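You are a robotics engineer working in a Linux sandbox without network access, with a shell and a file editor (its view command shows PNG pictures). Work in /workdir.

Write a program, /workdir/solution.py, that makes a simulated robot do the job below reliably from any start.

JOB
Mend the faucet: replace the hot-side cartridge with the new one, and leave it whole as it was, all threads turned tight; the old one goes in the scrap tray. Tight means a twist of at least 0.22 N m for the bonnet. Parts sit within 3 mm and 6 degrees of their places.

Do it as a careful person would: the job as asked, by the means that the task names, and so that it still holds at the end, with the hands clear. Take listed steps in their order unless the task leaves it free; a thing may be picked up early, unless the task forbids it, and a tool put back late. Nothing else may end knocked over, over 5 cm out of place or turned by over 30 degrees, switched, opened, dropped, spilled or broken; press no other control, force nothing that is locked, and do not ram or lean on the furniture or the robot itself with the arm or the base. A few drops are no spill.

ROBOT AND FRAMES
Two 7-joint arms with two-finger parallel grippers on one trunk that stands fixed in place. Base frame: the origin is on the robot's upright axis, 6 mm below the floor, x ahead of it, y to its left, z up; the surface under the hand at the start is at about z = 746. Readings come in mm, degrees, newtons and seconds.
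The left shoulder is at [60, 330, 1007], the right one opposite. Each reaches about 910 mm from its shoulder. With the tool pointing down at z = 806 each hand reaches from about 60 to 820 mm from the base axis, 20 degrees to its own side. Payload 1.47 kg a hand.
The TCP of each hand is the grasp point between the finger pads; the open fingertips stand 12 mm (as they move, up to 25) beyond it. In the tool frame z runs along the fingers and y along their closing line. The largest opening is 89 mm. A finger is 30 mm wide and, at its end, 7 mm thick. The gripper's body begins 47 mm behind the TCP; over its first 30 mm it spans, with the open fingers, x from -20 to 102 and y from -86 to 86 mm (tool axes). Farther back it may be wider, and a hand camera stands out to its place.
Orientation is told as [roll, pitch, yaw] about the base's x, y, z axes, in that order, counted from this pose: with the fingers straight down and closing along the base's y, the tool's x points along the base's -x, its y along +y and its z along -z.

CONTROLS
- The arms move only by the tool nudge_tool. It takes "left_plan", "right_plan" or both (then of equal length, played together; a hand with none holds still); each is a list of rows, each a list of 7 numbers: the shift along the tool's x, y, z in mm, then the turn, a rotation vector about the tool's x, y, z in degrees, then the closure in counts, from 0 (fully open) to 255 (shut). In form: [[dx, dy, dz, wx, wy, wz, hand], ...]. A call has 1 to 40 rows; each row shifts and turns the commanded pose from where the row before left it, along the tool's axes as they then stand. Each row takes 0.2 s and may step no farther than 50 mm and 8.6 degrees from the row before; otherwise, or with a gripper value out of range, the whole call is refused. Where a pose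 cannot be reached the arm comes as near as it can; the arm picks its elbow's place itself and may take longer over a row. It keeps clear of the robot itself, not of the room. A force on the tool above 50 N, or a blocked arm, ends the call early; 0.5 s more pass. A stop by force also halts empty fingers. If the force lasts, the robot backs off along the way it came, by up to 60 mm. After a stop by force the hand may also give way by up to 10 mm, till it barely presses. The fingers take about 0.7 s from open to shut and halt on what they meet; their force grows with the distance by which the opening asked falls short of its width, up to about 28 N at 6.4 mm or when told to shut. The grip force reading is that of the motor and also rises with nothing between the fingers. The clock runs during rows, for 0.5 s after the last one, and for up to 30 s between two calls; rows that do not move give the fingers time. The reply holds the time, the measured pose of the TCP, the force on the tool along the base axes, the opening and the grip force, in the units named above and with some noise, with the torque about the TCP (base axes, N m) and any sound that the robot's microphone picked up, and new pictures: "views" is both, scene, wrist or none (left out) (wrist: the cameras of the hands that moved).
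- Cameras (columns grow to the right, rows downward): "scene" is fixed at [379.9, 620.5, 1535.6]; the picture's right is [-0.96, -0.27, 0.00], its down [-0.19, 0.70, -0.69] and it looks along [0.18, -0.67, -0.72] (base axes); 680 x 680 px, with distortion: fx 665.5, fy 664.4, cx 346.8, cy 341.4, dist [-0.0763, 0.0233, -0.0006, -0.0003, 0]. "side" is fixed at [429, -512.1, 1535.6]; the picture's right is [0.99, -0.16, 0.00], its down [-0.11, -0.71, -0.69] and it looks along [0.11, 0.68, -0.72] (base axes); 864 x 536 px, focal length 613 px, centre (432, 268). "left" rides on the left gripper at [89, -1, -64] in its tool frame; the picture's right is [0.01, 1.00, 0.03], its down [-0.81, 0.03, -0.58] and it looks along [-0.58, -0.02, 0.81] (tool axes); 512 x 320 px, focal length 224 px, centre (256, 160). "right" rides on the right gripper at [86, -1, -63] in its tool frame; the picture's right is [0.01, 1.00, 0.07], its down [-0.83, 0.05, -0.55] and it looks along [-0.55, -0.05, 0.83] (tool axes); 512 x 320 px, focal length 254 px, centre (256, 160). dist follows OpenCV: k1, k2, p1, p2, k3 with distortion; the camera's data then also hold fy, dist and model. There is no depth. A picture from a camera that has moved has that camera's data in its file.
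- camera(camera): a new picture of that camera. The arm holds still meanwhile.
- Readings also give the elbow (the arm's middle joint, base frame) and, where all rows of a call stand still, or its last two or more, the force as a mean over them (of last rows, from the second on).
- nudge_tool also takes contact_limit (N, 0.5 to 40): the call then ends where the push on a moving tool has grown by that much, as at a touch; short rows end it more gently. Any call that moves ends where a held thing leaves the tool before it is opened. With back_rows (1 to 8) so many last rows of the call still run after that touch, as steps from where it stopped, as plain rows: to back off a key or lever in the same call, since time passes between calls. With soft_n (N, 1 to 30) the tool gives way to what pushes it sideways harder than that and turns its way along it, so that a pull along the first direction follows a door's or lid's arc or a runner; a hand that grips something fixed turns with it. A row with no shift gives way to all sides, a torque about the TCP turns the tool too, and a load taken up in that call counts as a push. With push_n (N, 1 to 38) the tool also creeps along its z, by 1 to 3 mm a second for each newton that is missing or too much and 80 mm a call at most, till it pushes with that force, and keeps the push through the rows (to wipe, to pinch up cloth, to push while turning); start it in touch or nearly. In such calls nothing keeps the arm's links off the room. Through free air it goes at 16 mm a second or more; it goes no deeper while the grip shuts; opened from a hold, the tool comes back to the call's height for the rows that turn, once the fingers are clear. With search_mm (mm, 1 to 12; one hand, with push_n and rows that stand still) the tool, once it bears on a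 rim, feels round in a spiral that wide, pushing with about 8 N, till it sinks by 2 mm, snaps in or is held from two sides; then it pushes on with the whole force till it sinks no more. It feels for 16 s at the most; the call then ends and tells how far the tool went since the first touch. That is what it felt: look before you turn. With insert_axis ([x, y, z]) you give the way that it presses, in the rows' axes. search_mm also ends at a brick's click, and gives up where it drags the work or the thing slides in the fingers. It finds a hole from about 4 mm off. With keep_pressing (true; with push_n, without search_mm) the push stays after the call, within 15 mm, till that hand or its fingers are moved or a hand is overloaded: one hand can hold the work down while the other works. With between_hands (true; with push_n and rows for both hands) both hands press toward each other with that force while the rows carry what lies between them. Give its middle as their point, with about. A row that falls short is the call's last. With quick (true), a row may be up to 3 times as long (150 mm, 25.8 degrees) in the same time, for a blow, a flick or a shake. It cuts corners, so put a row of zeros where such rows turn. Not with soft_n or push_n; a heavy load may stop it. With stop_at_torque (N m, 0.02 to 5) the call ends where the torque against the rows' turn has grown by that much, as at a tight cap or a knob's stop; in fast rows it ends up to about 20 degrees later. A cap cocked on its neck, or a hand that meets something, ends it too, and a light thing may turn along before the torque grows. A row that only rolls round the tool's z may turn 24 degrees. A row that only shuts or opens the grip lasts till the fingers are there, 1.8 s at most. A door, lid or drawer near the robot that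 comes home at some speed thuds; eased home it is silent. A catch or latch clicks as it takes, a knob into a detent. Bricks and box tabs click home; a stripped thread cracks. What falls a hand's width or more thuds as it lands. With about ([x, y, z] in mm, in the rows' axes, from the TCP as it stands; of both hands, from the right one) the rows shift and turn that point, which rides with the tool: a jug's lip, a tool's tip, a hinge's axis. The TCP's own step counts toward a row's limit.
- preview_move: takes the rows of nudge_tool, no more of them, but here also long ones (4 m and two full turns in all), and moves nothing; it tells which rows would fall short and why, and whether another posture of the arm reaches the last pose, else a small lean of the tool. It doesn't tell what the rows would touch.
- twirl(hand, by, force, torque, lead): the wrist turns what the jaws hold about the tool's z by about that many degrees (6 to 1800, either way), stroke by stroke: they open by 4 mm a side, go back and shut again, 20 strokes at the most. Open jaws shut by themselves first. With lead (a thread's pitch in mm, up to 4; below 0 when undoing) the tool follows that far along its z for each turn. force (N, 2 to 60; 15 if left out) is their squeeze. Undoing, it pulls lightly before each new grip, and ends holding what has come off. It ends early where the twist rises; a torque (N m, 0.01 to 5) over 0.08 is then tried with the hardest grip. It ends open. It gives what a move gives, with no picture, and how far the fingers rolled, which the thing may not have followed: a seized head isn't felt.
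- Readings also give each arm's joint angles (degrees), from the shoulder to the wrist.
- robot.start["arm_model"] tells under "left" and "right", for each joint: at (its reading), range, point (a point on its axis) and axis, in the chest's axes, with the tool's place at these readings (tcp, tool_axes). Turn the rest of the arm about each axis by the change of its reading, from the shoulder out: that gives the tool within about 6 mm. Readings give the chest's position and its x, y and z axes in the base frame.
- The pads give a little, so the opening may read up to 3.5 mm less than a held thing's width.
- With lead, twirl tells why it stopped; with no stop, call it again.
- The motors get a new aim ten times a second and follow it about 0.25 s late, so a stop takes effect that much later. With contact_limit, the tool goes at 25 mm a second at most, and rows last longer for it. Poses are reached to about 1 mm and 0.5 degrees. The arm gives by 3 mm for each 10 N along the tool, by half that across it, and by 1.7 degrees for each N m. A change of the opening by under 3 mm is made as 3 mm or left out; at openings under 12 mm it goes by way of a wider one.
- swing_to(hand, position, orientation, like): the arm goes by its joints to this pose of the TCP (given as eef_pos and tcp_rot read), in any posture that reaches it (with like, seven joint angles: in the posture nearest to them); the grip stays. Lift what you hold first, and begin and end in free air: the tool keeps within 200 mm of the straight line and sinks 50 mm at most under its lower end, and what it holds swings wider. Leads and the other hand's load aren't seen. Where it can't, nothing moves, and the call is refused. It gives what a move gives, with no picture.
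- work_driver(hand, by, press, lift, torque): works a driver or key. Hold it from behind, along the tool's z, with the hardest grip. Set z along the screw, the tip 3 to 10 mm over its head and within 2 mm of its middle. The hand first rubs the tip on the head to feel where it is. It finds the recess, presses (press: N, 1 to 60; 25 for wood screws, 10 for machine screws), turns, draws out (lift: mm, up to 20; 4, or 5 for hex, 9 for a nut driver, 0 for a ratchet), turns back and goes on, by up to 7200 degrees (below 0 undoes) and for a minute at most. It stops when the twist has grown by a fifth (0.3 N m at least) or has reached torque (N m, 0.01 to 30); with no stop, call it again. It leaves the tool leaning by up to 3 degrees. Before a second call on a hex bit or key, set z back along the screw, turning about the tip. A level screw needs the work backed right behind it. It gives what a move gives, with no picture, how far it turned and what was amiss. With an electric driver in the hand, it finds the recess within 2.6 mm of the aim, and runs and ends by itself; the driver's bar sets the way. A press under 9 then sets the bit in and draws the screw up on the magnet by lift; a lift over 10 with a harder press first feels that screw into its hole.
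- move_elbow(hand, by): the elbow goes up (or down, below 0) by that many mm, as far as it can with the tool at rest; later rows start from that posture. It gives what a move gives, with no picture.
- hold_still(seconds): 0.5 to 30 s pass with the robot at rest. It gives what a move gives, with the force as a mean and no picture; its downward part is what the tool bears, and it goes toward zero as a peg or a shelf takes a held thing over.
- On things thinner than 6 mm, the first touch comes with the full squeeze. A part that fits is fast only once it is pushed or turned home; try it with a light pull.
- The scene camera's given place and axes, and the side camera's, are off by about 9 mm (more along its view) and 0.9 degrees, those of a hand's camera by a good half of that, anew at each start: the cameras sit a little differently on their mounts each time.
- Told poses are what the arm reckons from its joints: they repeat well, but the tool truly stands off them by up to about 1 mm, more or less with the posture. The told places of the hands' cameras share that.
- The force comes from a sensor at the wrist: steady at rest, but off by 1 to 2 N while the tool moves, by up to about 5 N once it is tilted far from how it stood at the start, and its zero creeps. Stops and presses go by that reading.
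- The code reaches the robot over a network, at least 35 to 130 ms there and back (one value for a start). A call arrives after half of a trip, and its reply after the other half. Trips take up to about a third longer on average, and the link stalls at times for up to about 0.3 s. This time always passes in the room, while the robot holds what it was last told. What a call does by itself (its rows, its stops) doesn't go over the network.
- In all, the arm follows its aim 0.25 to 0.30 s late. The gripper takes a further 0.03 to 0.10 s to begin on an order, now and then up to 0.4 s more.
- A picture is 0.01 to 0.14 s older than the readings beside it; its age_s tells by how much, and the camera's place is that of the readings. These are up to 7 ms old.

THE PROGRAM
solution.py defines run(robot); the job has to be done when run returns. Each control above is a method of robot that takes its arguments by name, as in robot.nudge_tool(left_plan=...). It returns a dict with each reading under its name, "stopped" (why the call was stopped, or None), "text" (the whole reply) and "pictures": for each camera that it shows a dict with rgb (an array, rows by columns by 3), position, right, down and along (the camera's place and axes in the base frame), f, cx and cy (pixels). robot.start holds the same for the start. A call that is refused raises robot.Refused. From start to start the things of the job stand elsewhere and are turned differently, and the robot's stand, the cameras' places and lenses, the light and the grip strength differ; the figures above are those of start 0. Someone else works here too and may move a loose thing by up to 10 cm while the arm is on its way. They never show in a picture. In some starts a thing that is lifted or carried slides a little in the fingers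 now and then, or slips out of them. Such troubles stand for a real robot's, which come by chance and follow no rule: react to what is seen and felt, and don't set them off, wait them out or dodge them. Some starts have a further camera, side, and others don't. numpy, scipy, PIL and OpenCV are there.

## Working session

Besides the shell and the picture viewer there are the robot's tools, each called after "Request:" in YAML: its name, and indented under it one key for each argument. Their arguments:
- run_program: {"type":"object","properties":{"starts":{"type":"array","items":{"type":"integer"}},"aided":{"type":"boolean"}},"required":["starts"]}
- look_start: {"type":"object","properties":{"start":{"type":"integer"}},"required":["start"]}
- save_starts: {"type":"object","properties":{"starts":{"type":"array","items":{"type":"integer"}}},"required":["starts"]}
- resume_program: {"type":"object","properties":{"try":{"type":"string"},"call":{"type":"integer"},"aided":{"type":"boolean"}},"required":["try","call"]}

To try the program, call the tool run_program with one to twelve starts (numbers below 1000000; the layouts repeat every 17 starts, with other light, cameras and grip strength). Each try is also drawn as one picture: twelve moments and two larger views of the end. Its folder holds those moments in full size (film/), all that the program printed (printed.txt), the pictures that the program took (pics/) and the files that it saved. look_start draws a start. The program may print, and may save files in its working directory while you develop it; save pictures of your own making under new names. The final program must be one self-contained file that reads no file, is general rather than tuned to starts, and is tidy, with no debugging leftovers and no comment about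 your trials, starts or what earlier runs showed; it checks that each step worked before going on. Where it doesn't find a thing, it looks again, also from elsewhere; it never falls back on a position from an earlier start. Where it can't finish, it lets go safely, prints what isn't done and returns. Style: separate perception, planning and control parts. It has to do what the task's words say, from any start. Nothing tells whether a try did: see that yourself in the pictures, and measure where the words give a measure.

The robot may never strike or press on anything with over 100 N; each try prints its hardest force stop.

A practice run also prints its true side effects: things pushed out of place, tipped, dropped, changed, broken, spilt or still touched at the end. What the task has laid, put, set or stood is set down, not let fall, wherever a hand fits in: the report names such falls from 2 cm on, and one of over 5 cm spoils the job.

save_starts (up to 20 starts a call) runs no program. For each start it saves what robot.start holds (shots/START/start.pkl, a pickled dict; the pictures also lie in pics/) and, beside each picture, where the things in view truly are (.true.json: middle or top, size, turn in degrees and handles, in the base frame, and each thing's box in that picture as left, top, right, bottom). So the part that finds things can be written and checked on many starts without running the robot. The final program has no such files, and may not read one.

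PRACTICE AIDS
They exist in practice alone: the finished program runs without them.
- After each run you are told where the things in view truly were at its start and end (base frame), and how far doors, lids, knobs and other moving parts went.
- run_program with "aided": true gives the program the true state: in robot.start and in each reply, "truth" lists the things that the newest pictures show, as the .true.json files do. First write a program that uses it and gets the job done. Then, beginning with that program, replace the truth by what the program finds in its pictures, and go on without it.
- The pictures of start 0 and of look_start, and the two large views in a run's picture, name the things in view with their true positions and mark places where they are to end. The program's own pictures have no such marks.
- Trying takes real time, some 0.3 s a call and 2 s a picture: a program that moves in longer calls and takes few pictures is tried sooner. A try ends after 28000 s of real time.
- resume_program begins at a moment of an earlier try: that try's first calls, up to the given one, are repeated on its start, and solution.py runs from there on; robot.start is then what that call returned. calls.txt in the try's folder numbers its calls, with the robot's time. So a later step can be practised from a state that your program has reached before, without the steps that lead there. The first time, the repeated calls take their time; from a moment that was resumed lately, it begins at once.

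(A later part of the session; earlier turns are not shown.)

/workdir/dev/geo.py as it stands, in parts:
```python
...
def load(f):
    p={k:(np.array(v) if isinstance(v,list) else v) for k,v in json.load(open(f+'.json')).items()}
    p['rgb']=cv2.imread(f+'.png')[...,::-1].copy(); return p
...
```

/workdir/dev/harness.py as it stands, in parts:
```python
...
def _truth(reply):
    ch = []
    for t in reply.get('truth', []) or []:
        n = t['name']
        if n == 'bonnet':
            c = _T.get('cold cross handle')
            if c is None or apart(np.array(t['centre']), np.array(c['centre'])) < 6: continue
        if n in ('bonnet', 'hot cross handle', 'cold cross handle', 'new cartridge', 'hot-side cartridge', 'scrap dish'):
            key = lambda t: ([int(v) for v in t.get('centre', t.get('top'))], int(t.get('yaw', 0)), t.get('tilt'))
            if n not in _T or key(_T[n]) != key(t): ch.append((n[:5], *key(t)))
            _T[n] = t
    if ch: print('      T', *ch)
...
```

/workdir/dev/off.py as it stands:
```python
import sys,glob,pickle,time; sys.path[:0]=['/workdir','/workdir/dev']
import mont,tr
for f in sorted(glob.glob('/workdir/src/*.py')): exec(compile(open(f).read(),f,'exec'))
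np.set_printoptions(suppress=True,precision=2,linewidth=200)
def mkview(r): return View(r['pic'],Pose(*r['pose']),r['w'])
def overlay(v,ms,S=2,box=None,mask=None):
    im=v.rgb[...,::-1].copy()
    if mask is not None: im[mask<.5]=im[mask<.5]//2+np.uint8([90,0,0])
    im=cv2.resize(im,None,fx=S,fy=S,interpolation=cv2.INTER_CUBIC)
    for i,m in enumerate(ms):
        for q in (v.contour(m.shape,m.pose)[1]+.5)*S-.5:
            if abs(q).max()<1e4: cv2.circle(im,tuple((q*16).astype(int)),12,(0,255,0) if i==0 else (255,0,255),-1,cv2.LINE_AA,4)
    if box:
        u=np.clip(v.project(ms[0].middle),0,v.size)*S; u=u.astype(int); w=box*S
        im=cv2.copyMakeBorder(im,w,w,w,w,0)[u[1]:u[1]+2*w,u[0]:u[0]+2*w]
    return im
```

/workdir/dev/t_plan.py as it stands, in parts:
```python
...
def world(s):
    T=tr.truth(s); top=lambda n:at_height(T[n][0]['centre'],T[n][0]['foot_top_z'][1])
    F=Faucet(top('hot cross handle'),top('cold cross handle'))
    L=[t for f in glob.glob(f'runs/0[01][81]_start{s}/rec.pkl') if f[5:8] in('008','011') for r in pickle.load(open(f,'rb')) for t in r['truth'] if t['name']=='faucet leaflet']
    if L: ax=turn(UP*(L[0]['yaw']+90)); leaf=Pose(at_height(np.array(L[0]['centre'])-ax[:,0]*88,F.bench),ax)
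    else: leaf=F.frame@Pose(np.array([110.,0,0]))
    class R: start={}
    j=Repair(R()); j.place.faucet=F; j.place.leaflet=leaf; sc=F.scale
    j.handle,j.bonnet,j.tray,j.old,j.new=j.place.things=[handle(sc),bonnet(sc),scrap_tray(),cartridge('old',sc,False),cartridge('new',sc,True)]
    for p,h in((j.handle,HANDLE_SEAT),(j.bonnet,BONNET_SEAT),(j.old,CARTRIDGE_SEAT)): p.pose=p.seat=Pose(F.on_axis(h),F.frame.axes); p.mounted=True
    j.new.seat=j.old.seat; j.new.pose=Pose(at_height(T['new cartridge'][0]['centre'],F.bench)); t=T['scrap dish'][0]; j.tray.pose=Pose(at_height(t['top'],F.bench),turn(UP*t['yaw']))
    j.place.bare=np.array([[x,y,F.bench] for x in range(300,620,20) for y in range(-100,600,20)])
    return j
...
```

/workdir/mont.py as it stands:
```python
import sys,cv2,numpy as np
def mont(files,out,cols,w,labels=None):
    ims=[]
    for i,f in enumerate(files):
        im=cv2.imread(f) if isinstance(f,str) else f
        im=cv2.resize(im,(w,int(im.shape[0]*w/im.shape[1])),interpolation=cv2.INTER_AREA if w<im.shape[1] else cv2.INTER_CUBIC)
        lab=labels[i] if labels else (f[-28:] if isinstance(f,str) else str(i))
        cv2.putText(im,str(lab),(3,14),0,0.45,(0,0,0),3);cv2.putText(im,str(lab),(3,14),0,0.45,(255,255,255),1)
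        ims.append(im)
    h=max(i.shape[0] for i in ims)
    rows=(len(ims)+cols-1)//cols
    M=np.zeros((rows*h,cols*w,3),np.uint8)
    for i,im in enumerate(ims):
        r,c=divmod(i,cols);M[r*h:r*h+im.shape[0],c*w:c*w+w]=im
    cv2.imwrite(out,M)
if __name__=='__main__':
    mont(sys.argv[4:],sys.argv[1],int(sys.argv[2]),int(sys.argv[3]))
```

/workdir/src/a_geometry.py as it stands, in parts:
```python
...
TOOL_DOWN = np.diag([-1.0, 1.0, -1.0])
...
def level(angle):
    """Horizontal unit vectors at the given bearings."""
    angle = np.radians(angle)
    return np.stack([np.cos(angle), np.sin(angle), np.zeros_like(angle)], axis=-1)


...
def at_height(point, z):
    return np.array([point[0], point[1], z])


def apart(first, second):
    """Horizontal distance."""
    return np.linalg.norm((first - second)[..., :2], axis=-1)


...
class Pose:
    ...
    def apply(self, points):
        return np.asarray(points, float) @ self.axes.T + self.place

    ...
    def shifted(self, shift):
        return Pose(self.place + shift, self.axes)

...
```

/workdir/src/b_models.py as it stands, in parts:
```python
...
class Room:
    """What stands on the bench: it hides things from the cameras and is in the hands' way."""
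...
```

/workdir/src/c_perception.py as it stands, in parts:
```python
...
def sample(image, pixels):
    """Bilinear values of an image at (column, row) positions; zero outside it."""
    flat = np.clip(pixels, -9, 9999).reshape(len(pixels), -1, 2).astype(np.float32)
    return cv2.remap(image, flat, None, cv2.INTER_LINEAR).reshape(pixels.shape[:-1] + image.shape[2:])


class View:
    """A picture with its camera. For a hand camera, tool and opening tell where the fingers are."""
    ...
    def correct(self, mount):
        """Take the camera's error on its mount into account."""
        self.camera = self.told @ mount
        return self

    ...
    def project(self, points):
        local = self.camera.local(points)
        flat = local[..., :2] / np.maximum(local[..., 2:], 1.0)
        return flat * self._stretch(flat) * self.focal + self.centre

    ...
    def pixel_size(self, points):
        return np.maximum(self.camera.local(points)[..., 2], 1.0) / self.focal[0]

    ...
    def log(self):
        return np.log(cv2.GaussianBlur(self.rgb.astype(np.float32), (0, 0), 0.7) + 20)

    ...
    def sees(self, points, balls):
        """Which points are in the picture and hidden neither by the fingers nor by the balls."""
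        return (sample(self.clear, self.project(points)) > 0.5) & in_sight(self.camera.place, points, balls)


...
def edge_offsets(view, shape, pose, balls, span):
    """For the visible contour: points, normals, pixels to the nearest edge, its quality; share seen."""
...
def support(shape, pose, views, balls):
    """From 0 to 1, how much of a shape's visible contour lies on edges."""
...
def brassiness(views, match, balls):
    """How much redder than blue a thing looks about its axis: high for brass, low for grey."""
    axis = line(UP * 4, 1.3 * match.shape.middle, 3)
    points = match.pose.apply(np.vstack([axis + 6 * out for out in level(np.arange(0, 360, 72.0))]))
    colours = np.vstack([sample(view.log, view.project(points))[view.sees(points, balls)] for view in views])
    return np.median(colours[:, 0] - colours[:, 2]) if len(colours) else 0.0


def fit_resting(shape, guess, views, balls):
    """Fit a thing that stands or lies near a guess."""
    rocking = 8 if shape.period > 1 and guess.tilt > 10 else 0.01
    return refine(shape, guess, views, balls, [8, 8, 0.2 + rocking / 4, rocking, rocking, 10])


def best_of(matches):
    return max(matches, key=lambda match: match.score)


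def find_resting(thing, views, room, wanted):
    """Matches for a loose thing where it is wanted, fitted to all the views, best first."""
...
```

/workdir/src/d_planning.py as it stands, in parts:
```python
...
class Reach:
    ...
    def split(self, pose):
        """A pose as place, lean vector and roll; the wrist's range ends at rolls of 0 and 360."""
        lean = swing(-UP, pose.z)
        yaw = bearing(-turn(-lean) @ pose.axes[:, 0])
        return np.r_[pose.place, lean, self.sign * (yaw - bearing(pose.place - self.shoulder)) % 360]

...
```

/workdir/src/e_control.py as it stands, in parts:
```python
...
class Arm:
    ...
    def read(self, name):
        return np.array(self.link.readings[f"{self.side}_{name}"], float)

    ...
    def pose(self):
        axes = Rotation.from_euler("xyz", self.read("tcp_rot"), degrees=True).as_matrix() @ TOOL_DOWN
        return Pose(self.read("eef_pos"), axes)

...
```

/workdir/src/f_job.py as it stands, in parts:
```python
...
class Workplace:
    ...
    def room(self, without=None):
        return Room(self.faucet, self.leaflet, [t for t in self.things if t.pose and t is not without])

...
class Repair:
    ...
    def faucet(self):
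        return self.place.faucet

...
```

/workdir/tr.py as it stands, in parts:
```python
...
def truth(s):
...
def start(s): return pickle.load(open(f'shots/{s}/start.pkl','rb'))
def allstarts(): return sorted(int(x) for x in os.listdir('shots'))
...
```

```bash
cd /workdir; cat > lg.sh <<'EOF'
#!/bin/bash
# lg.sh run [pattern] [width]
sed -E 's/  */ /g; s/left_p=/n/; s/right_=/Rn/; s/contac=/c/; s/\[ /[/g; s/ \]/]/g; s/ [a-z_<>]+>([a-z_]+>[a-z_]+)/ \1/; s/ Mz [-0-9.]+//; s/positi=.*like=\[[^]]*\]//; s/ [0-9.]+s$//' /workdir/runs/$1/log.txt | grep -E "${2:-.}" | cut -c1-${3:-200}
EOF
./lg.sh 022_start14 | sed -n '/STEP press the handle/,$p' | grep -vE "set_opening|views_from" | head -50
```

```text
STEP press the handle on
 * plan_carry held[0. 0. 22.5] lean0 goal[678.2 73. 883.3] tilt0
#134 t472 travel>sweep n11 [533.7 131.7 805.] [0.5 -0.1 60.3] F [-0.1 -0.4 -0.3] w 83.5 j16,-90
 T ('hot c', [560, 194, 751], -117, 0)
#135 pic left
 * refine [535. 131.7 751.4] tilt0 yaw-29 s0.03 d[0.6 -0.4 -0.]
 * confirm handle False [535. 131.7 751.4] tilt0 yaw-29 s0.03
#136 t475 travel>sweep n9 [519.8 51.8 945.8] [0. 0.1 79.9] F [-0.2 -0.3 -0.6] w 83.5 j20,-65
#138 pic left
#139 t480 travel>sweep n14 [615.3 132.7 945.5] [0.2 0.1 -179.8] F [-0.3 -1. -0.3] w 88.8 j3,20
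#140 pic left
 * find_resting handle [468.8 -150.8 754.] tilt54 yaw-17 s0.65 b1.07 | [559.4 195.6 751.5] tilt0 yaw64 s0.37 b0.52 | [221. -342. 755.] tilt31 yaw180 s0.30 b-0.05
#141 t499 travel>sweep n15 [479.1 -146.5 848.1] [0.1 0.1 -160.3] F [-0.1 -0.5 -0.3] w 88.8 j7,71
#142 pic left
#143 t505 travel>sweep n24 [463.8 -160.9 849.6] [0.3 0. 60.2] F [0.4 -0.6 -0.7] w 88.8 j30,-56
#144 pic left
 * find_resting handle [501.6 -157.2 754.] tilt54 yaw-122 s-0.26 b0.25 | [474.7 -142.9 756.1] tilt39 yaw1 s-0.26 b0.28 | [438.6 -167.6 754.3] tilt42 yaw-176 s-0.26 b0.34
#145 t511 travel>sweep n17 [560.4 184.6 848.1] [0.1 -0.1 100.] F [0.3 -0.5 -0.2] w 88.8 j18,-58
#146 pic left
#147 t516 travel>sweep n19 [570.9 199.5 847.2] [0.3 0.3 -160.1] F [0.1 -0.6 -0.4] w 88.8 j7,36
#148 pic left
 * find_resting handle [559.4 195. 751.4] tilt0 yaw63 s0.24 b0.28 | [587.2 203.8 752.4] tilt42 yaw-81 s-0.17 b0.29 | [559.9 170. 755.2] tilt41 yaw140 s-0.18 b0.34
#149 t522 travel>sweep n12 [594.6 47.1 944.4] [0.1 0.2 -119.9] F [0.4 -0.9 -0.2] w 88.8 j5,89
#150 pic left
#151 t527 travel>sweep n24 [512.3 -94.1 944.7] [0.1 0.1 60.1] F [0.4 -0.7 -0.5] w 88.8 j38,-64
#152 pic left
 * find_resting handle [701.9 38.8 778.6] tilt46 yaw138 s0.59 b1.09 | [719.7 60.1 754.4] tilt44 yaw135 s0.46 b1.10 | [559.1 196.4 751.4] tilt0 yaw65 s0.41 b0.79
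#153 t548 travel>sweep n13 [690.7 58.8 919.2] [0. 25. 119.8] F [0.3 -0.5 -0.8] w 88.8 j31,-40
#154 pic left
#155 t555 travel>sweep n28 [682.8 71.8 916.2] [-0.2 0.1 -59.9] F [0.2 -0.4 -0.5] w 88.8 j-9,139
#156 pic left
 * find_resting handle [673. 18.6 779.] tilt53 yaw-42 s-0.00 b0.55 | [680.1 66.9 775.6] tilt168 yaw-153 s-0.05 b0.00 | [734.5 43.5 754.3] tilt52 yaw51 s-0.13 b0.25
#157 t561 travel>sweep n7 [708.6 123.8 935.3] [-0.1 0.1 -80.] F [0. -0.6 -0.5] w 88.8 j-6,115
#158 pic left
#159 t566 travel>sweep n20 [706.7 71.3 944.7] [-0.3 25.3 139.9] F [0.3 -0.7 -0.7] w 88.8 j24,-16
#160 pic left
 * find_resting handle [689.4 70.1 775.9] tilt57 yaw-154 s0.29 b0.86 | [687.4 38.6 775.6] tilt174 yaw-113 s-0.11 b0.47 | [743.6 51.3 754.7] tilt39 yaw71 s-0.14 b0.22
#161 t572 travel>sweep n12 [561. 185.1 847.6] [0.1 -0.1 100.1] F [-0.2 -0.5 -0.7] w 88.8 j28,-54
#162 pic left
#163 t577 travel>sweep n19 [569.9 200.8 846.6] [0.3 -0.2 -160.2] F [0.2 -0.6 -0.7] w 88.8 j15,38
#164 pic left
 * find_resting handle [559.4 195.3 751.4] tilt0 yaw64 s0.24 b0.28 | [586. 203. 754.1] tilt49 yaw-101 s-0.18 b0.29 | [527.4 179.5 751.2] tilt175 yaw-151 s-0.20 b0.34
#165 t583 travel>sweep n13 [710.2 -27.5 960.] [0. 25.1 160.1] F [-0.1 -0.5 -0.5] w 88.8 j21,22
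#166 pic left
#167 t586 travel>sweep n10 [721.5 -17.3 959.2] [0. 24.8 100.] F [0.5 -0.5 -0.7] w 88.8 j41,-50
#168 pic left
 * find_resting handle [559.1 196. 751.4] tilt0 yaw61 s0.51 b0.86 | [586.9 180.9 755.2] tilt41 yaw175 s-0.06 b0.37 | [593.2 -300. 757.8] tilt49 yaw-44 s-0.06 b-0.12
#169 t604 travel>sweep n13 [561.1 184.5 847.7] [0.2 0.1 99.9] F [-0.2 -0.3 -0.6] w 88.8 j41,-50
#170 pic left
#171 t609 travel>sweep n19 [569.7 199.7 846.5] [-0.1 0.2 -160.] F [0.4 -0.4 -0.8] w 88.8 j27,43
```

```bash
cd /workdir && ./lg.sh 022_start14 . 260 | grep -v " pic " | grep -B6 -A3 -m1 "TROUBLE the right arm"; ./lg.sh 022_start14 . 260 | grep -v " pic " | tail -5; echo ----; ./lg.sh 022_start16 . 170 | grep -vE " pic |views_from" | grep -B7 -A7 "^TROUBLE" | sed -E 's/ j-?[0-9]+,-?[0-9]+//'
```

```text
 * find_resting handle [560.4 193.5 751.2] tilt0 yaw63 s0.26 b0.50 | [585.5 183.7 753.2] tilt40 yaw71 s0.01 b0.56 | [535.7 183.5 754.5] tilt57 yaw97 s-0.11 b0.44
#626 t2428 travel>sweep Rn6 [476.4 214. 904.9] [-0.1 -19.9 -0.1] F [1.8 0.9 0.7] w 88.8 j23,-104
#628 t2433 travel>sweep Rn20 [615.2 205. 960.3] [-0.1 24.8 -140.] F [1.7 0.9 0.7] w 88.8 j6,8
 * find_resting handle [245.7 358.3 755.2] tilt37 yaw-167 s0.33 b0.04 | [245.4 325.7 755.1] tilt38 yaw-108 s0.32 b0.02 | [561.3 193.6 751.5] tilt0 yaw64 s0.30 b0.47
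#630 t2450 travel>sweep Rn22 [278.8 329.8 840.2] [-0.3 -20.2 140.2] F [1.6 0.7 0.9] w 88.8 j6,97
#632 t2457 travel>sweep Rn40 [242.4 348.8 897.4] [1.6 1.5 9.4] F [1.5 1. 1.] w 88.8 j33,-105 right SHORT: row 34 (row 34: the arm would meet the other arm; short by 1.0 mm and 7.0 degrees)
TROUBLE the right arm fell short of its aim
Stopped, because the right arm fell short of its aim. Not done: press the handle on.
#633 t2458 recover>feel Rn13 c40 [242.3 348.7 897.1] [1.5 1.6 9.4] F [1.7 1.1 0.9] w 88.8 j33,-105 right SHORT: row 1 (row 1: the arm would meet the other arm; short by 5.0 mm and 0.0 degrees)
#634 t2459 rest_arms>sweep Rn26 [242.4 348.7 897.2] [1.5 1.6 9.4] F [1.4 0.8 0.9] w 88.8 j33,-105 right SHORT: row 2 (row 2: the arm would meet the other arm; short by 35.0 mm and 1.0 degrees)
#643 t2468 recover>feel Rn13 c40 [242.4 348.8 897.2] [1.5 1.6 9.4] F [1.3 1.3 1.1] w 88.8 j33,-105 right SHORT: row 1 (row 1: the arm would meet the other arm; short by 5.0 mm and 0.0 degrees)
#644 t2470 rest_arms>sweep Rn26 [242.4 348.7 897.2] [1.5 1.6 9.4] F [1.3 1.1 1.2] w 88.8 j33,-105 right SHORT: row 2 (row 2: the arm would meet the other arm; short by 35.0 mm and 1.0 degrees)
TROUBLE the right arm fell short of its aim
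The hands are not back at rest, because the right arm fell short of its aim.
END real 2358 s cpu 941
----
#90 t252 grip>set_opening n1 [658.6 185.2 882.4] [0.2 -0.6 -35.5] F [-0.1 0.2 -1.8] w 44.4
 T ('bonne', [659, 185, 878], -111, 0)
 * refine [659.7 184.7 877.7] tilt1 yaw100 s0.51 d[0.9 -0.4 0.]
#92 t257 slide>feel n19 c40 [657.9 185.7 966.8] [0.2 -0.6 -35.5] F [0.1 0. -1.7] w 44.4
 T ('bonne', [658, 185, 963], -111, 0)
#93 t265 travel>sweep n39 [515.4 315.3 865.9] [0.1 0. 80.1] F [-0.3 0.1 0.3] w 31.2 heard: thud stopped in row 38 (left hand): the held thing left the tool; the co
 T ('bonne', [510, 327, 751], -23, 0)
TROUBLE the bonnet slipped out of the fingers
#94 t266 release>set_opening n1 [515. 315.3 865.4] [0.1 0. 80.1] F [0.1 0.5 0.] w 71.2
#95 t271 recover>feel n20 c40 [515.2 315. 955.5] [0.1 0. 80.1] F [-0.1 0.2 -0.2] w 71.2
#96 t273 travel>sweep n6 [529.4 236.5 939.] [-0.1 0. 100.1] F [-0.1 0.5 0.2] w 71.2
#97 t274 travel>set_opening n1 [529.4 236.4 939.] [0. 0. 100.2] F [-0.2 0.4 0.3] w 88.8
#99 t277 travel>sweep n14 [592.9 344.2 939.4] [-0.1 -0.2 -160.1] F [-0.2 0.2 -0.1] w 88.8
 * find_resting bonnet [509.5 327.5 751.4] tilt0 yaw-0 s0.64 b1.15 | [321.4 149.7 752.6] tilt137 yaw173 s0.39 b0.75 | [336.6 117.8 752.6] tilt137 yaw175 s0.19 b0.55
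#101 t282 travel>sweep n6 [513.3 329.5 835.7] [0.1 0.3 -160.2] F [0.2 0.2 0.] w 88.8
--
#125 t344 travel>sweep n18 [564.9 13.8 939.6] [0. 0.2 160.2] F [-0.1 0.3 0.2] w 34.8
#126 t345 travel>set_opening n1 [564.9 13.8 939.6] [0. 0.2 160.2] F [-0.3 0.3 -0.1] w 88.8
#128 t348 travel>sweep n14 [448.5 -27.4 939.1] [0. 0.1 59.8] F [-0.2 -0.1 -0.2] w 88.8
 * find_resting new cartridge [490.5 42.9 768.6] tilt0 yaw0 s0.58 b1.05 | [608.4 131.1 743.9] tilt90 yaw44 s0.29 b0.72 | [600.9 -64.1 743.9] tilt90 yaw-92 s0.21 b0.61
#130 t353 travel>sweep n9 [437.9 23.2 863.] [-0.1 -20.1 20.1] F [0. -0.2 0.3] w 88.8
#132 t356 travel>sweep n12 [487.5 23.8 877.4] [0.3 -0.1 80.1] F [-0.1 0.1 0.2] w 88.8
 * find_resting new cartridge [490.7 43. 768.7] tilt0 yaw0 s0.61 b1.06 | [517.8 53.8 743.9] tilt90 yaw22 s0.23 b0.94 | [495.6 70.6 743.9] tilt90 yaw79 s0.19 b0.96
TROUBLE the new cartridge does not stay where it was seen
#134 t361 recover>feel n18 c40 [487.8 23.8 961.9] [0.2 -0.1 80.1] F [0. 0. -0.3] w 88.8
STEP seat the new cartridge
 * plan_carry None
 * plan_carry None
 * plan_carry held[27.2 0. 61.2] lean-24 goal[414.8 216.3 732.2] tilt0
#135 t373 travel>set_opening n1 [487.9 23.8 961.6] [0.2 -0.1 80.1] F [0.1 0.2 -0.1] w 34.4
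#136 t375 travel>sweep n8 [484.2 30.9 847.9] [0. -23.8 60.] F [0. 0.2 0.] w 34.4
--
#150 t404 slide>feel n12 c5 [415.3 215.8 798.6] [0.1 0.2 180.] F [-0.1 0.4 0.2] w 34.4
#151 t406 grip>set_opening n1 [415.3 215.8 798.7] [0.2 0.2 180.] F [-0.1 0.4 0.2] w 8.4
 * refine [415.1 215.5 768.6] tilt0 yaw-0 s0.42 d[-0.7 -0.1 0.]
#153 t409 slide>feel n12 c12 [415.3 215.6 847.9] [0.2 0.2 180.] F [-0.1 0. -0.9] w 8.4
 T ('new c', [416, 215, 818], 70, 0)
#154 t410 travel>sweep n11 [470. 209.9 943.7] [0.2 -0.1 -179.5] F [-0.1 0. 0.1] w 0.0 heard: thud stopped in row 5 (left hand): the held thing left the tool; the c
 T ('new c', [389, 264, 756], 47, 71)
TROUBLE the new cartridge slipped out of the fingers
#155 t411 release>set_opening n1 [469.9 209.8 943.3] [0.2 -0.1 -179.5] F [0.1 0. 0.4] w 34.8
 T ('new c', [392, 260, 744], 28, 90)
#156 t413 recover>feel n5 c40 [469.6 209.8 963.2] [0.2 -0.1 -179.5] F [-0.2 0.2 0.2] w 34.8
#157 t414 travel>sweep n4 [551.7 210.3 938.7] [-0.2 0. 179.9] F [-0.2 0.3 0.3] w 34.8
#158 t416 travel>set_opening n1 [550.9 209.7 938.8] [-0.2 0.1 179.9] F [0. 0.1 -0.1] w 88.8
#160 t419 travel>sweep n14 [455.9 129. 940.8] [0. 0.2 80.] F [-0.1 0.1 0.1] w 88.8
 * find_resting new cartridge [195.5 433. 743.9] tilt90 yaw-56 s0.58 b0.76 | [390.7 261.2 743.8] tilt90 yaw117 s0.53 b0.82 | [224.9 433.6 743.9] tilt90 yaw-147 s0.40 b0.7
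--
#218 t533 grip>set_opening n1 [402.6 211.3 757.8] [-0.2 0. 59.5] F [-0.2 0.1 0.1] w 23.2
 T ('new c', [408, 220, 744], -31, 90)
 * refine [408.2 221.6 743.8] tilt90 yaw-121 s0.74 d[-0.1 0.3 0.]
#220 t536 slide>feel n11 c12 [402.2 211.5 807.9] [-0.2 0. 59.5] F [-0.5 0. -1.1] w 23.2
 T ('new c', [407, 220, 794], -31, 90)
#221 t538 travel>sweep n8 [405.8 206.9 892.3] [-0.1 -1.9 59.5] F [-0.1 0. 0.2] w 10.0 stopped in row 4 (left hand): the held thing left the tool; the commanded p
 T ('new c', [394, 116, 746], -162, 91)
TROUBLE the new cartridge slipped out of the fingers
#222 t539 release>set_opening n1 [405.7 206.7 892.2] [0. -1.9 59.4] F [-0.3 0.1 -0.2] w 50.0
 T ('new c', [395, 119, 744], -161, 90)
#223 t542 recover>feel n15 c40 [405.5 206. 962.9] [-0.1 -1.9 59.4] F [-0.2 0.2 0.] w 50.0
#224 t544 travel>sweep n6 [397.2 136.7 939.4] [-0.1 0. 79.9] F [-0.4 -0.1 0.] w 50.0
#225 t545 travel>set_opening n1 [397.2 136.7 939.4] [-0.1 0. 79.9] F [-0.2 -0.1 0.1] w 88.8
#227 t549 travel>sweep n14 [493. 218.6 939.4] [-0.1 0.1 -179.7] F [-0.4 -0.4 -0.1] w 88.8
 * find_resting new cartridge [393.8 117.8 743.8] tilt90 yaw-73 s0.42 b0.81 | [613.9 217.6 743.9] tilt90 yaw82 s0.31 b0.67 | [618.6 119.5 770.] tilt90 yaw85 s0.25 b0.57
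--
 * confirm new cartridge True [391.2 189.9 743.7] tilt90 yaw-103 s0.49
#258 t612 slide>feel n11 c5 [393.2 192.5 759.] [0.2 60.2 -119.5] F [-0.1 -0.2 0.2] w 50.0
#259 t613 grip>set_opening n1 [393.3 192.4 759.1] [0.3 60.2 -119.5] F [0.1 0. 0.4] w 23.2
 T ('new c', [392, 190, 744], 150, 90)
 * refine [391.4 189.6 743.8] tilt90 yaw-119 s0.68 d[0.2 -0.3 0.]
#261 t615 slide>feel n11 c12 [379.7 168.3 791.4] [0.3 60.2 -119.5] F [-0.1 0.3 0.] w 10.0 stopped in row 9 (left hand): the held thing left the tool; the command
 T ('new c', [404, 172, 744], 142, 90)
TROUBLE the new cartridge slipped out of the fingers
#262 t616 release>set_opening n1 [379.6 168.3 791.4] [0.2 60.2 -119.5] F [-0.1 0.2 -0.2] w 50.0
 T ('new c', [408, 169, 744], -38, 90)
#263 t621 recover>feel n20 c40 [350.6 116.6 860.5] [0.2 60.1 -119.5] F [0.1 0.5 0.1] w 50.0
#264 t625 rest_arms>sweep n17 [319.6 470.6 1107.8] [0.1 0. -54.9] F [-0.5 -0.1 0.3] w 50.0
#265 t626 rest_arms>unwind  [319.7 470.6 1108.3] [0.1 0. -55.] F [-0.4 0.1 0.2] w 50.0
#266 t632 travel>sweep n27 [455.5 138. 938.2] [0.2 0.1 160.2] F [-0.3 0.1 0.2] w 50.0
#267 t634 travel>set_opening n1 [455.3 137.9 938.2] [0.2 0.1 160.2] F [-0.1 0.3 0.] w 88.8
```

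```bash
cd /workdir && ./lg.sh 022_start16 . 150 | sed -n '/STEP seat the new/,/STEP screw/p' | grep -E "plan_carry h|^ T|confirm|TROUBLE|fit_in_hand|grip>|release>|set_down|search" | sed -E 's/ j-?[0-9]+,-?[0-9]+//; s/ F \[[^]]*\]//' | awk '/^ T/{t=$0;next}{if(t)print t; t=""; print}'
```

```text
 * plan_carry held[-0. 0. 82.8] lean0 goal[659.7 184.8 831.8] tilt0
 * confirm new cartridge False [489.1 42.2 768.6] tilt0 yaw-0 s0.00
TROUBLE the new cartridge does not stay where it was seen
 * plan_carry held[27.2 0. 61.2] lean-24 goal[414.8 216.3 732.2] tilt0
 * confirm new cartridge True [490.7 43.5 768.7] tilt0 yaw-0 s0.62
#139 t379 grip>set_opening n1 [491.2 42.9 800.3] [-0.2 -24.1 60.1] w 8.4
 T ('new c', [406, 203, 816], 70, 1)
 * fit_in_hand [406.8 204.6 816.7] tilt1 yaw-0 s0.80 d[0. 0. 0.7]
#144 t388 set_down>feel n9 c4 [415.1 216. 814.6] [-0.1 -23.8 60.] w 8.4
 T ('new c', [415, 215, 783], 70, 0)
#145 t391 set_down>feel n20 c3.5 [415.7 215.7 800.2] [-0.3 -24.3 60.1] w 8.4 TOUCH 12 
 T ('new c', [416, 215, 769], 70, 1)
#146 t392 release>set_opening n1 [415.7 215.7 800.2] [-0.3 -24.3 60.1] w 34.4
 T ('new c', [416, 215, 768], 70, 0)
 * plan_carry held[0. 0. 66.9] lean-0 goal[659.7 184.8 831.8] tilt0
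 * confirm new cartridge True [415.7 215.7 768.6] tilt0 yaw-0 s0.59
#151 t406 grip>set_opening n1 [415.3 215.8 798.7] [0.2 0.2 180.] w 8.4
 T ('new c', [389, 264, 756], 47, 71)
TROUBLE the new cartridge slipped out of the fingers
#155 t411 release>set_opening n1 [469.9 209.8 943.3] [0.2 -0.1 -179.5] w 34.8
 T ('new c', [392, 260, 744], 28, 90)
 * plan_carry held[25. -0. 14.7] lean-90 goal[396.6 184.8 743.6] tilt86
 * confirm new cartridge True [391.3 261. 743.7] tilt90 yaw-62 s0.61
#174 t452 grip>set_opening n1 [396. 251.8 757.9] [0.1 -0.1 118.] w 23.2
 T ('new c', [413, 213, 796], -26, 86)
 * fit_in_hand [413.4 213.7 796.3] tilt86 yaw57 s0.77 d[0. 0. 0.2]
#179 t461 set_down>feel n9 c4 [409.3 206.1 773.4] [-0.1 -4. 60.1] w 23.2
 T ('new c', [414, 215, 760], -26, 86)
#180 t464 set_down>feel n19 c3.5 [409.2 206.2 759.5] [0.4 -4.2 60.] w 23.2 TOUCH 13 
 T ('new c', [414, 215, 746], -26, 86)
#181 t465 release>set_opening n1 [409.2 206.2 759.4] [0.4 -4.2 60.] w 49.2
 T ('new c', [417, 213, 744], -30, 90)
 * plan_carry held[25. 0. 14.7] lean-90 goal[396.6 184.8 743.6] tilt86
 * confirm new cartridge True [417.9 214. 743.8] tilt90 yaw-120 s0.68
#196 t493 grip>set_opening n1 [412.3 204. 758.3] [0.1 0. 60.3] w 23.2
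 T ('new c', [413, 213, 796], -22, 86)
 * fit_in_hand [413.2 214.4 796.5] tilt86 yaw54 s0.73 d[0. 0. 0.2]
#201 t501 set_down>feel n9 c4 [408.3 205.5 773.6] [0.2 -4. 59.9] w 23.2
 T ('new c', [414, 215, 760], -22, 86)
#202 t504 set_down>feel n19 c3.5 [408.9 205.7 759.9] [0.2 -4. 59.8] w 23.2 TOUCH 12 
 T ('new c', [415, 215, 746], -22, 86)
#203 t505 release>set_opening n1 [408.9 205.7 759.9] [0.2 -4. 59.8] w 49.2
 T ('new c', [408, 220, 744], -30, 90)
 * plan_carry held[25. 0. 14.7] lean-90 goal[396.6 184.8 743.6] tilt86
 * confirm new cartridge True [408.2 221.3 743.7] tilt90 yaw-121 s0.70
#218 t533 grip>set_opening n1 [402.6 211.3 757.8] [-0.2 0. 59.5] w 23.2
 T ('new c', [394, 116, 746], -162, 91)
TROUBLE the new cartridge slipped out of the fingers
#222 t539 release>set_opening n1 [405.7 206.7 892.2] [0. -1.9 59.4] w 50.0
 T ('new c', [395, 119, 744], -161, 90)
 * plan_carry held[25. 0. 14.7] lean-90 goal[396.6 184.8 743.6] tilt86
 * confirm new cartridge True [383.5 151.7 743.8] tilt90 yaw110 s0.48
#237 t569 grip>set_opening n1 [387.4 141.1 758.3] [0.1 0. 109.] w 23.2
 T ('new c', [396, 184, 793], 148, 94)
 * fit_in_hand [413.3 213.9 796.] tilt86 yaw55 s0.54 d[0. 0. -0.1]
#242 t578 set_down>feel n9 c4 [409.3 205.8 773.9] [-0.1 -3.9 60.1] w 23.2
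 T ('new c', [398, 186, 758], 149, 94)
#243 t581 set_down>feel n19 c3.5 [409.5 205.6 760.] [0.3 -4. 60.1] w 23.2 TOUCH 12 
 T ('new c', [398, 186, 744], 149, 94)
#244 t582 release>set_opening n1 [409.5 205.6 760.] [0.3 -4. 60.1] w 49.2
 T ('new c', [392, 191, 744], 150, 90)
 * plan_carry held[3. 0. 36.7] lean-30 goal[414.8 216.3 732.2] tilt0
 * confirm new cartridge True [391.2 189.9 743.7] tilt90 yaw-103 s0.49
#259 t613 grip>set_opening n1 [393.3 192.4 759.1] [0.3 60.2 -119.5] w 23.2
 T ('new c', [404, 172, 744], 142, 90)
TROUBLE the new cartridge slipped out of the fingers
#262 t616 release>set_opening n1 [379.6 168.3 791.4] [0.2 60.2 -119.5] w 50.0
 T ('new c', [408, 169, 744], -38, 90)
 * plan_carry held[3. 0. 36.7] lean-30 goal[414.8 216.3 732.2] tilt0
 * confirm new cartridge True [407.1 168.6 743.8] tilt90 yaw-129 s0.49
#295 t694 grip>set_opening n1 [409.6 171. 759.5] [0. 59.7 -128.1] w 23.2
 T ('new c', [407, 201, 814], -130, 0)
 * fit_in_hand [406.5 201.2 815.4] tilt0 yaw60 s0.59 d[-0. 0. -0.1]
#300 t707 set_down>feel n9 c4 [405.7 203.5 778.9] [0.2 -30.1 59.7] w 23.2
 T ('new c', [414, 217, 781], -131, 1)
#301 t710 set_down>feel n19 c3.5 [407.2 202.2 766.2] [0.1 -30.1 59.7] w 23.2 TOUCH 12 
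 T ('new c', [415, 216, 769], -131, 0)
#302 t711 release>set_opening n1 [407.2 202.2 766.2] [0.1 -30.1 59.7] w 49.2
 T ('new c', [415, 216, 768], -131, 0)
 * plan_carry held[0. 0. 66.9] lean0 goal[659.7 184.8 831.8] tilt0
 * confirm new cartridge True [414.8 216.2 768.6] tilt0 yaw60 s0.59
#308 t726 grip>set_opening n1 [415.7 216.1 799.7] [-0.1 0. -120.2] w 8.4
 T ('new c', [660, 184, 920], 169, 0)
 * fit_in_hand [659.4 184.8 919.3] tilt0 yaw0 s0.39 d[0. 0. -0.2]
 T ('new c', [661, 185, 890], 169, 0)
#315 t741 insert>search n10 push_n=15 search=3 [661.4 184.4 899.] [0. -0.6 179.9] w 8.4 the left tool went since the first touch
 T ('new c', [661, 184, 868], 169, 1)
#316 t742 release>set_opening n1 [661.4 184.4 898.9] [0. -0.6 179.9] w 34.4
```

```bash
cd /workdir && ./lg.sh 022_start9 . 170 | sed -n '/STEP unscrew/,$p' | grep -vE " pic |views_from" | sed -E 's/ j-?[0-9]+,-?[0-9]+//' | awk '/^ T/{t=$0;next}{if(t)print t; t=""; print}' | head -52;  ./lg.sh 022_start9 'find_resting (new|scrap|old)' 100
```

```text
STEP unscrew the bonnet
 * plan_carry held[0. 0. 24.8] lean0 goal[458.4 356.9 739.] tilt0
#51 t109 travel>set_opening n1 [558.5 415.9 807.6] [0. -0.2 119.9] F [-0.2 0.7 0.] w 68.4
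#52 t114 travel>sweep n21 [686.1 360.9 954.2] [0. -0.3 -134.8] F [-0.6 0.4 -0.5] w 68.4
#53 t118 slide>feel n18 c5 [684.9 359.6 869.1] [-0.1 0.2 -134.9] F [-0.3 0.1 -0.2] w 68.4
#54 t185 unscrew>twirl by=-1080 lead=-2.2 force=28 torque=1.5 [684.8 360. 875.6] [-0.2 -0.9 -4.9] F [-0.3 0.1 -0.1] w 63.6 fingers rolled: -850.0 strokes: 6
 T ('bonne', [685, 360, 868], 39, 0)
 * fit_in_hand [684.9 359.9 869.1] tilt1 yaw130 s0.51 d[0. -0. 0.1]
#56 t186 slide>feel n2 c8.0 [684.8 360. 875.6] [-0.2 -0.9 -4.9] F [-0.5 0.1 -0.2] w 68.8
#57 t187 grip>set_opening n1 [684.8 360. 875.6] [-0.2 -0.9 -4.9] F [-0.7 0.1 -0.2] w 42.0
#58 t189 unscrew>feel n7 c6.0 [684.8 360. 875.6] [-0.2 -0.9 -5.] F [-1.1 0. -0.3] w 42.0 TOUCH 4 (
#59 t190 release>set_opening n1 [684.9 360. 875.7] [-0.2 -0.9 -5.] F [-0.5 0.3 -0.2] w 68.8
#60 t191 slide>feel n2 c8.0 [684.8 360. 875.6] [-0.2 -0.9 -5.] F [-0.4 0.2 -0.5] w 68.8
#61 t226 unscrew>twirl by=-360 lead=-2.2 force=28 torque=1.5 [685.3 359.4 879.] [0.4 -0.8 -4.9] F [0. 0.3 0.4] w 63.6 fingers rolled: -360.0 strokes: 3
 T ('bonne', [685, 359, 870], 40, 0)
 * fit_in_hand [685.4 359.5 869.9] tilt1 yaw130 s0.45 d[0. 0.1 -2.4]
#63 t227 slide>feel n2 c8.0 [685.1 359.4 876.6] [0.4 -0.8 -4.9] F [0. 0.3 -0.1] w 68.4
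#64 t228 grip>set_opening n1 [685. 359.5 876.6] [0.5 -0.8 -4.9] F [-0.1 0.2 0.2] w 42.0
 T ('bonne', [685, 360, 870], 40, 0)
#65 t230 unscrew>feel n7 c6.0 [685.4 358.9 884.5] [0.4 -0.8 -4.9] F [-0.4 0.2 -1.9] w 42.0
 T ('bonne', [685, 359, 878], 40, 0)
#66 t231 grip>set_opening n1 [685.4 358.9 884.2] [0.4 -0.8 -4.9] F [-0.3 0.1 -1.6] w 42.0
 T ('bonne', [685, 359, 877], 40, 0)
 * refine [685.7 359.1 877.9] tilt1 yaw130 s0.44 d[0.2 0.1 0.]
#68 t235 slide>feel n19 c40 [685.9 358.7 969.2] [0.4 -0.8 -4.9] F [0. 0.2 -1.7] w 42.0
 T ('bonne', [686, 359, 962], 40, 0)
#69 t244 travel>sweep n40 [458.8 357.2 848.5] [-0.1 0. 80.1] F [-0.1 0.4 -1.5] w 42.0
 T ('bonne', [459, 357, 838], 125, 0)
#70 t245 travel>sweep n1 [458.4 357.3 848.1] [-0.1 0. 80.1] F [-0.5 0.4 -1.8] w 42.0
 T ('bonne', [458, 357, 837], 125, 0)
 * fit_in_hand [458.3 357.5 836.7] tilt0 yaw-145 s0.51 d[0. 0. -5.]
#72 t249 set_down>feel n15 c4 [458.5 357.2 782.1] [-0.1 0. 80.1] F [-0.4 0.1 -1.5] w 42.0
 T ('bonne', [458, 357, 771], 125, 0)
#73 t252 set_down>feel n19 c3.5 [458.9 357. 768.6] [-0.1 0. 79.6] F [-0.7 0.2 0.] w 42.0 TOUCH 13 
 T ('bonne', [459, 357, 758], 124, 0)
#74 t253 release>set_opening n1 [458.9 356.9 768.6] [-0.1 0. 79.6] F [-0.5 0.2 0.3] w 68.4
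 T ('bonne', [459, 357, 758], 125, 0)
#75 t257 slide>feel n19 c8.0 [458.9 356.9 853.3] [-0.1 0. 79.6] F [0.1 0.2 -0.4] w 68.4
STEP put the old cartridge in the tray
 * plan_carry held[26.4 0. 59.4] lean-24 goal[563.3 235.8 742.8] tilt0
#76 t261 travel>set_opening n1 [458.8 356.9 853.1] [-0.1 0. 79.6] F [-0.3 0. -0.1] w 34.4
#77 t264 travel>sweep n14 [686.4 359.2 946.7] [0.4 -24. 90.] F [-0.4 -0.1 -0.6] w 34.4
#78 t267 slide>feel n11 c5 [685.2 360.6 899.7] [-0.3 -24.2 89.9] F [-0.5 0.1 -0.5] w 34.4
#79 t268 grip>set_opening n1 [685.2 360.4 899.7] [-0.2 -24. 90.2] F [-0.8 0.7 0.7] w 8.0
 T ('hot-s', [685, 359, 868], -94, 0)
 * refine [685.1 360.4 867.8] tilt0 yaw0 s0.39 d[-0.3 0.9 0.]
#81 t271 slide>feel n12 c40 [684.7 360.2 949.7] [-0.2 -24. 90.2] F [-0.1 0.1 -1.] w 8.0
 T ('hot-s', [684, 359, 918], -94, 0)
TROUBLE there is no clear way for the hand
#82 t273 recover>feel n3 c40 [685.1 359.9 958.9] [-0.2 -24. 90.2] F [0. 0.3 -1.] w 8.0
 T ('hot-s', [685, 359, 927], -94, 0)
#83 t276 travel>sweep n10 [460.1 444.2 853.7] [0.2 -24. 99.8] F [-0.4 0.1 -1.1] w 8.0
 * find_resting new cartridge [522.8 566.2 773.4] tilt0 yaw0 s0.54 b1.22 | [608.8 -280.6 750.1] tilt
 * find_resting new cartridge [523.8 565.8 773.5] tilt0 yaw0 s0.58 b1.15 | [499.6 591.4 750.1] tilt9
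 * find_resting scrap tray [569. 235.4 760.9] tilt0 yaw96 s0.77 b0.16 | [598. -296.8 760.9] tilt0 ya
 * find_resting scrap tray [563.3 235.8 760.8] tilt0 yaw96 s0.70 b0.17 | [559. 269.5 761.1] tilt0 ya
 * find_resting old cartridge [539.6 -283.9 750.1] tilt90 yaw-11 s0.52 b0.82 | [458.7 444.7 773.5] t
 * find_resting old cartridge [551.8 -276.5 750.1] tilt90 yaw-2 s0.34 b0.72 | [571.2 -293.3 750.2] t
 * find_resting old cartridge [458.4 444.8 773.5] tilt0 yaw-0 s0.52 b0.20 | [444.5 466. 750.1] tilt9
```

```bash
cd /workdir && ls runs/022_start9/film; python mont.py my/m.png 2 600 runs/022_start9/film/$(ls runs/022_start9/film | sed -n 12p) shots/9/pics/000_left.png
```

```text
00_0s.png
01_19s.png
02_39s.png
03_60s.png
04_82s.png
05_99s.png
06_226s.png
07_271s.png
08_319s.png
09_383s.png
10_454s.png
11_534s.png
```

View /workdir/my/m.png

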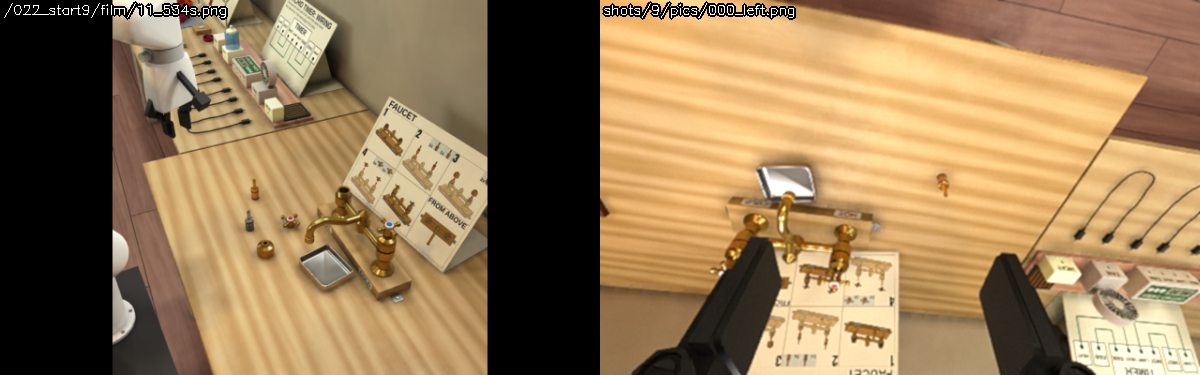

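```bash
cd /workdir && cat > dev/t_col.py <<'EOF'
__name__='x'
exec(open('/workdir/dev/t_plan.py').read())
rows=[]
for s in tr.allstarts():
    st=tr.start(s); T=tr.truth(s)
    try: j=world(s%17)
    except Exception as e: continue
    for side in ('left','right'):
        axes = Rotation.from_euler("xyz", st[side+"_tcp_rot"], degrees=True).as_matrix() @ TOOL_DOWN
        v=View(st['pictures'][side],Pose(np.array(st[side+'_eef_pos']),axes),88.8)
        out=[]
        for th in (j.new,j.tray):
            R=j.place.room(th)
            if v.sees(th.pose.apply(th.shape.points[::10]),R.balls).mean()<.8: out+=[np.nan]*3; continue
            m=best_of(fit_resting(th.shape,th.pose.shifted([dx,dy,0]),[v],R.balls) for dx in(-10,0,10) for dy in(-10,0,10))
            if th.sizes: m=best_of(fit_resting(sh,m.pose,[v],R.balls) for sh in th.sizes)
            ring=at_height(m.middle,j.faucet.bench)+np.vstack([r*level(np.arange(0,360,15.)) for r in(75,100)])
            c=sample(v.log,v.project(ring))[v.sees(ring,R.balls)]
            out+=[m.score,brassiness([v],m,R.balls),np.median(c[:,0]-c[:,2])]
        rows.append([s,side=='left']+out)
A=np.array(rows,float)
for k,n in((2,'new'),(5,'tray')):
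    B=A[A[:,k]>.25]; q=lambda x:np.percentile(x,[0,5,25,50,75,95,100])
    print(n,len(B),(A[:,k]<=.25).sum(),'score',q(B[:,k]),'\n b',q(B[:,k+1]),'\n bench',q(B[:,k+2]),'\n diff',q(B[:,k+1]-B[:,k+2]))
EOF
python dev/t_col.py
```

```text
new 53 0 score [0.4  0.47 0.52 0.56 0.6  0.63 0.64] 
 b [0.21 0.57 0.86 1.06 1.2  1.5  1.63] 
 bench [0.24 0.34 0.41 0.47 0.53 0.66 0.72] 
 diff [-0.18  0.1   0.4   0.58  0.7   1.05  1.18]
tray 77 0 score [0.71 0.74 0.79 0.82 0.87 0.92 0.96] 
 b [-0.12 -0.09 -0.02  0.02  0.08  0.19  0.23] 
 bench [0.26 0.29 0.42 0.46 0.56 0.69 0.77] 
 diff [-0.68 -0.59 -0.52 -0.44 -0.37 -0.29 -0.25]
```

```bash
cd /workdir && cat > dev/t_sup.py <<'EOF'
__name__='x'
exec(open('/workdir/dev/t_plan.py').read())
import re
from scipy.linalg import eigvalsh
def support2(shape, pose, views, balls):
    agreed = shown = 0.0
    for view in views:
        _, n, miss, quality, share = edge_offsets(view, shape, pose, balls, 3)
        if share > 0.15:
            slack = max(1.2, 0.8 / view.pixel_size(pose.place))
            q=quality * np.exp(-0.5 * (miss / slack) ** 2)
            agreed += share * eigvalsh((n.T*q)@n,n.T@n+np.eye(2))[0]
            shown += share
    return agreed / max(shown, 0.4)
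N={'new cartridge':('new','new cartridge'),'old cartridge':('old','hot-side cartridge'),'scrap tray':('tray','scrap dish'),'handle':('handle','hot cross handle'),'bonnet':('bonnet','bonnet')}
res={}
for run in sys.argv[1:]:
    s=int(run.split('start')[1]); j=world(s%17); rec={r['n']:r for r in pickle.load(open(f'runs/{run}/rec.pkl','rb'))}
    pics=[]; done=set()
    for l in open(f'runs/{run}/log.txt'):
        m=re.match(r'#(\d+) pic',l)
        if m: pics.append(int(m[1]))
        m=re.match(r' +\* find_resting ([a-z ]+) (\[.*)',l)
        if not m or pics[-1]<30: continue
        th=getattr(j,N[m[1]][0]); rs=[rec[n] for n in pics[-2:]]
        vs=[mkview(r).correct(Pose(*r['mount'])) for r in rs]
        R=Room(j.faucet,j.place.leaflet,[] if th is j.tray else [j.tray])
        p=np.array(re.match(r'\[([^]]*)\]',m[2])[1].split(),float)
        far=np.linalg.norm(vs[0].camera.place-p)>280
        key=(m[1],far,*(p//20))
        if key in done: continue
        done.add(key)
        fs=find_resting(th,vs,R,lambda q:apart(q,p)<12)
        if not fs: continue
        f=fs[0]; t=rs[-1]['truth'].get(N[m[1]][1]); ok=apart(np.array(t.get('centre',t.get('top'))),f.middle)<9
        res.setdefault((N[m[1]][0],bool(ok),'far' if far else 'near'),[]).append('%d/%d'%(100*support(f.shape,f.pose,vs,R.balls),100*support2(f.shape,f.pose,vs,R.balls)))
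for k in sorted(res): print(*k,*res[k])
EOF
python dev/t_sup.py 018_start12 021_start12 022_start2 022_start9 022_start16 022_start14
```

```text
bonnet True far 64/58
bonnet True near 63/59
handle False far 61/0 64/0 43/13 36/2 18/11 65/4 38/11 0/0 67/5 67/9 50/0 27/5 20/9 67/9 21/4 10/3 14/3 58/12 56/1 49/30 64/0 64/19 36/3 32/2
handle False near 4/3 56/8 16/8 28/23 21/9 14/10 22/5 14/9 20/2 14/4 24/8 20/8 14/4 27/25 7/3 12/6 14/1 18/4 21/17 23/5 18/5 48/6 20/17 17/13 13/11 18/11 13/9 18/12 22/5 27/4 14/7 67/5 15/6 15/8 11/5 21/14 22/4 22/19
handle True far 51/45 51/45
handle True near 53/50 47/42
new False far 42/12 55/21
new False near 29/3 30/20 26/9 30/14 24/2 42/38 24/5 18/7
new True far 47/44 53/48 57/54 55/49 52/46 45/40 45/37
new True near 45/41 44/39 58/53 61/58 53/47 54/49 54/48 42/37 46/39 31/28 51/47
old False far 64/42
old False near 34/1
old True near 52/45
tray False far 82/77 82/79 47/28 62/43
tray True near 71/64 83/80 68/55 64/58 72/64
```

```bash
cd /workdir && python - <<'EOF'
s=open('dev/t_sup.py').read()
s=s.replace("        res.setdefault(","        s2=support2(f.shape,f.pose,vs,R.balls)\n        if (not ok and s2>.29) or (ok and s2<.36): print(run,pics[-2:],m[1],ok,f.middle,t.get('centre',t.get('top')),round(s2,2),[round(edge_offsets(v,f.shape,f.pose,R.balls,3)[4],2) for v in vs]); ims+=[overlay(v,[f],2,70) for v in vs]\n        res.setdefault(").replace("res={}","res={}; ims=[]").replace("for k in sorted(res): print(*k,*res[k])","mont.mont(ims,'my/m.png',4,280)")
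open('dev/t_sup2.py','w').write(s)
EOF
python dev/t_sup2.py 018_start12 021_start12 022_start2 022_start9 022_start16
```

```text
018_start12 [33, 35] scrap tray False [537.7  -33.48 756.97] [526.0, -34.0, 738.0] 0.77 [np.float64(0.58), np.float64(0.72)]
021_start12 [36, 38] scrap tray False [537.84 -31.92 756.97] [526.0, -34.0, 738.0] 0.8 [np.float64(0.57), np.float64(0.7)]
022_start9 [124, 126] old cartridge False [ 539.7  -282.89  750.38] [458.0, 445.0, 774.0] 0.43 [np.float64(0.0), np.float64(0.97)]
022_start16 [230, 232] new cartridge False [383.58 151.36 743.93] [395.0, 119.0, 744.0] 0.38 [np.float64(1.0), np.float64(1.0)]
022_start16 [276, 278] new cartridge True [411.23 166.45 743.97] [408.0, 169.0, 744.0] 0.29 [np.float64(1.0), np.float64(1.0)]
```

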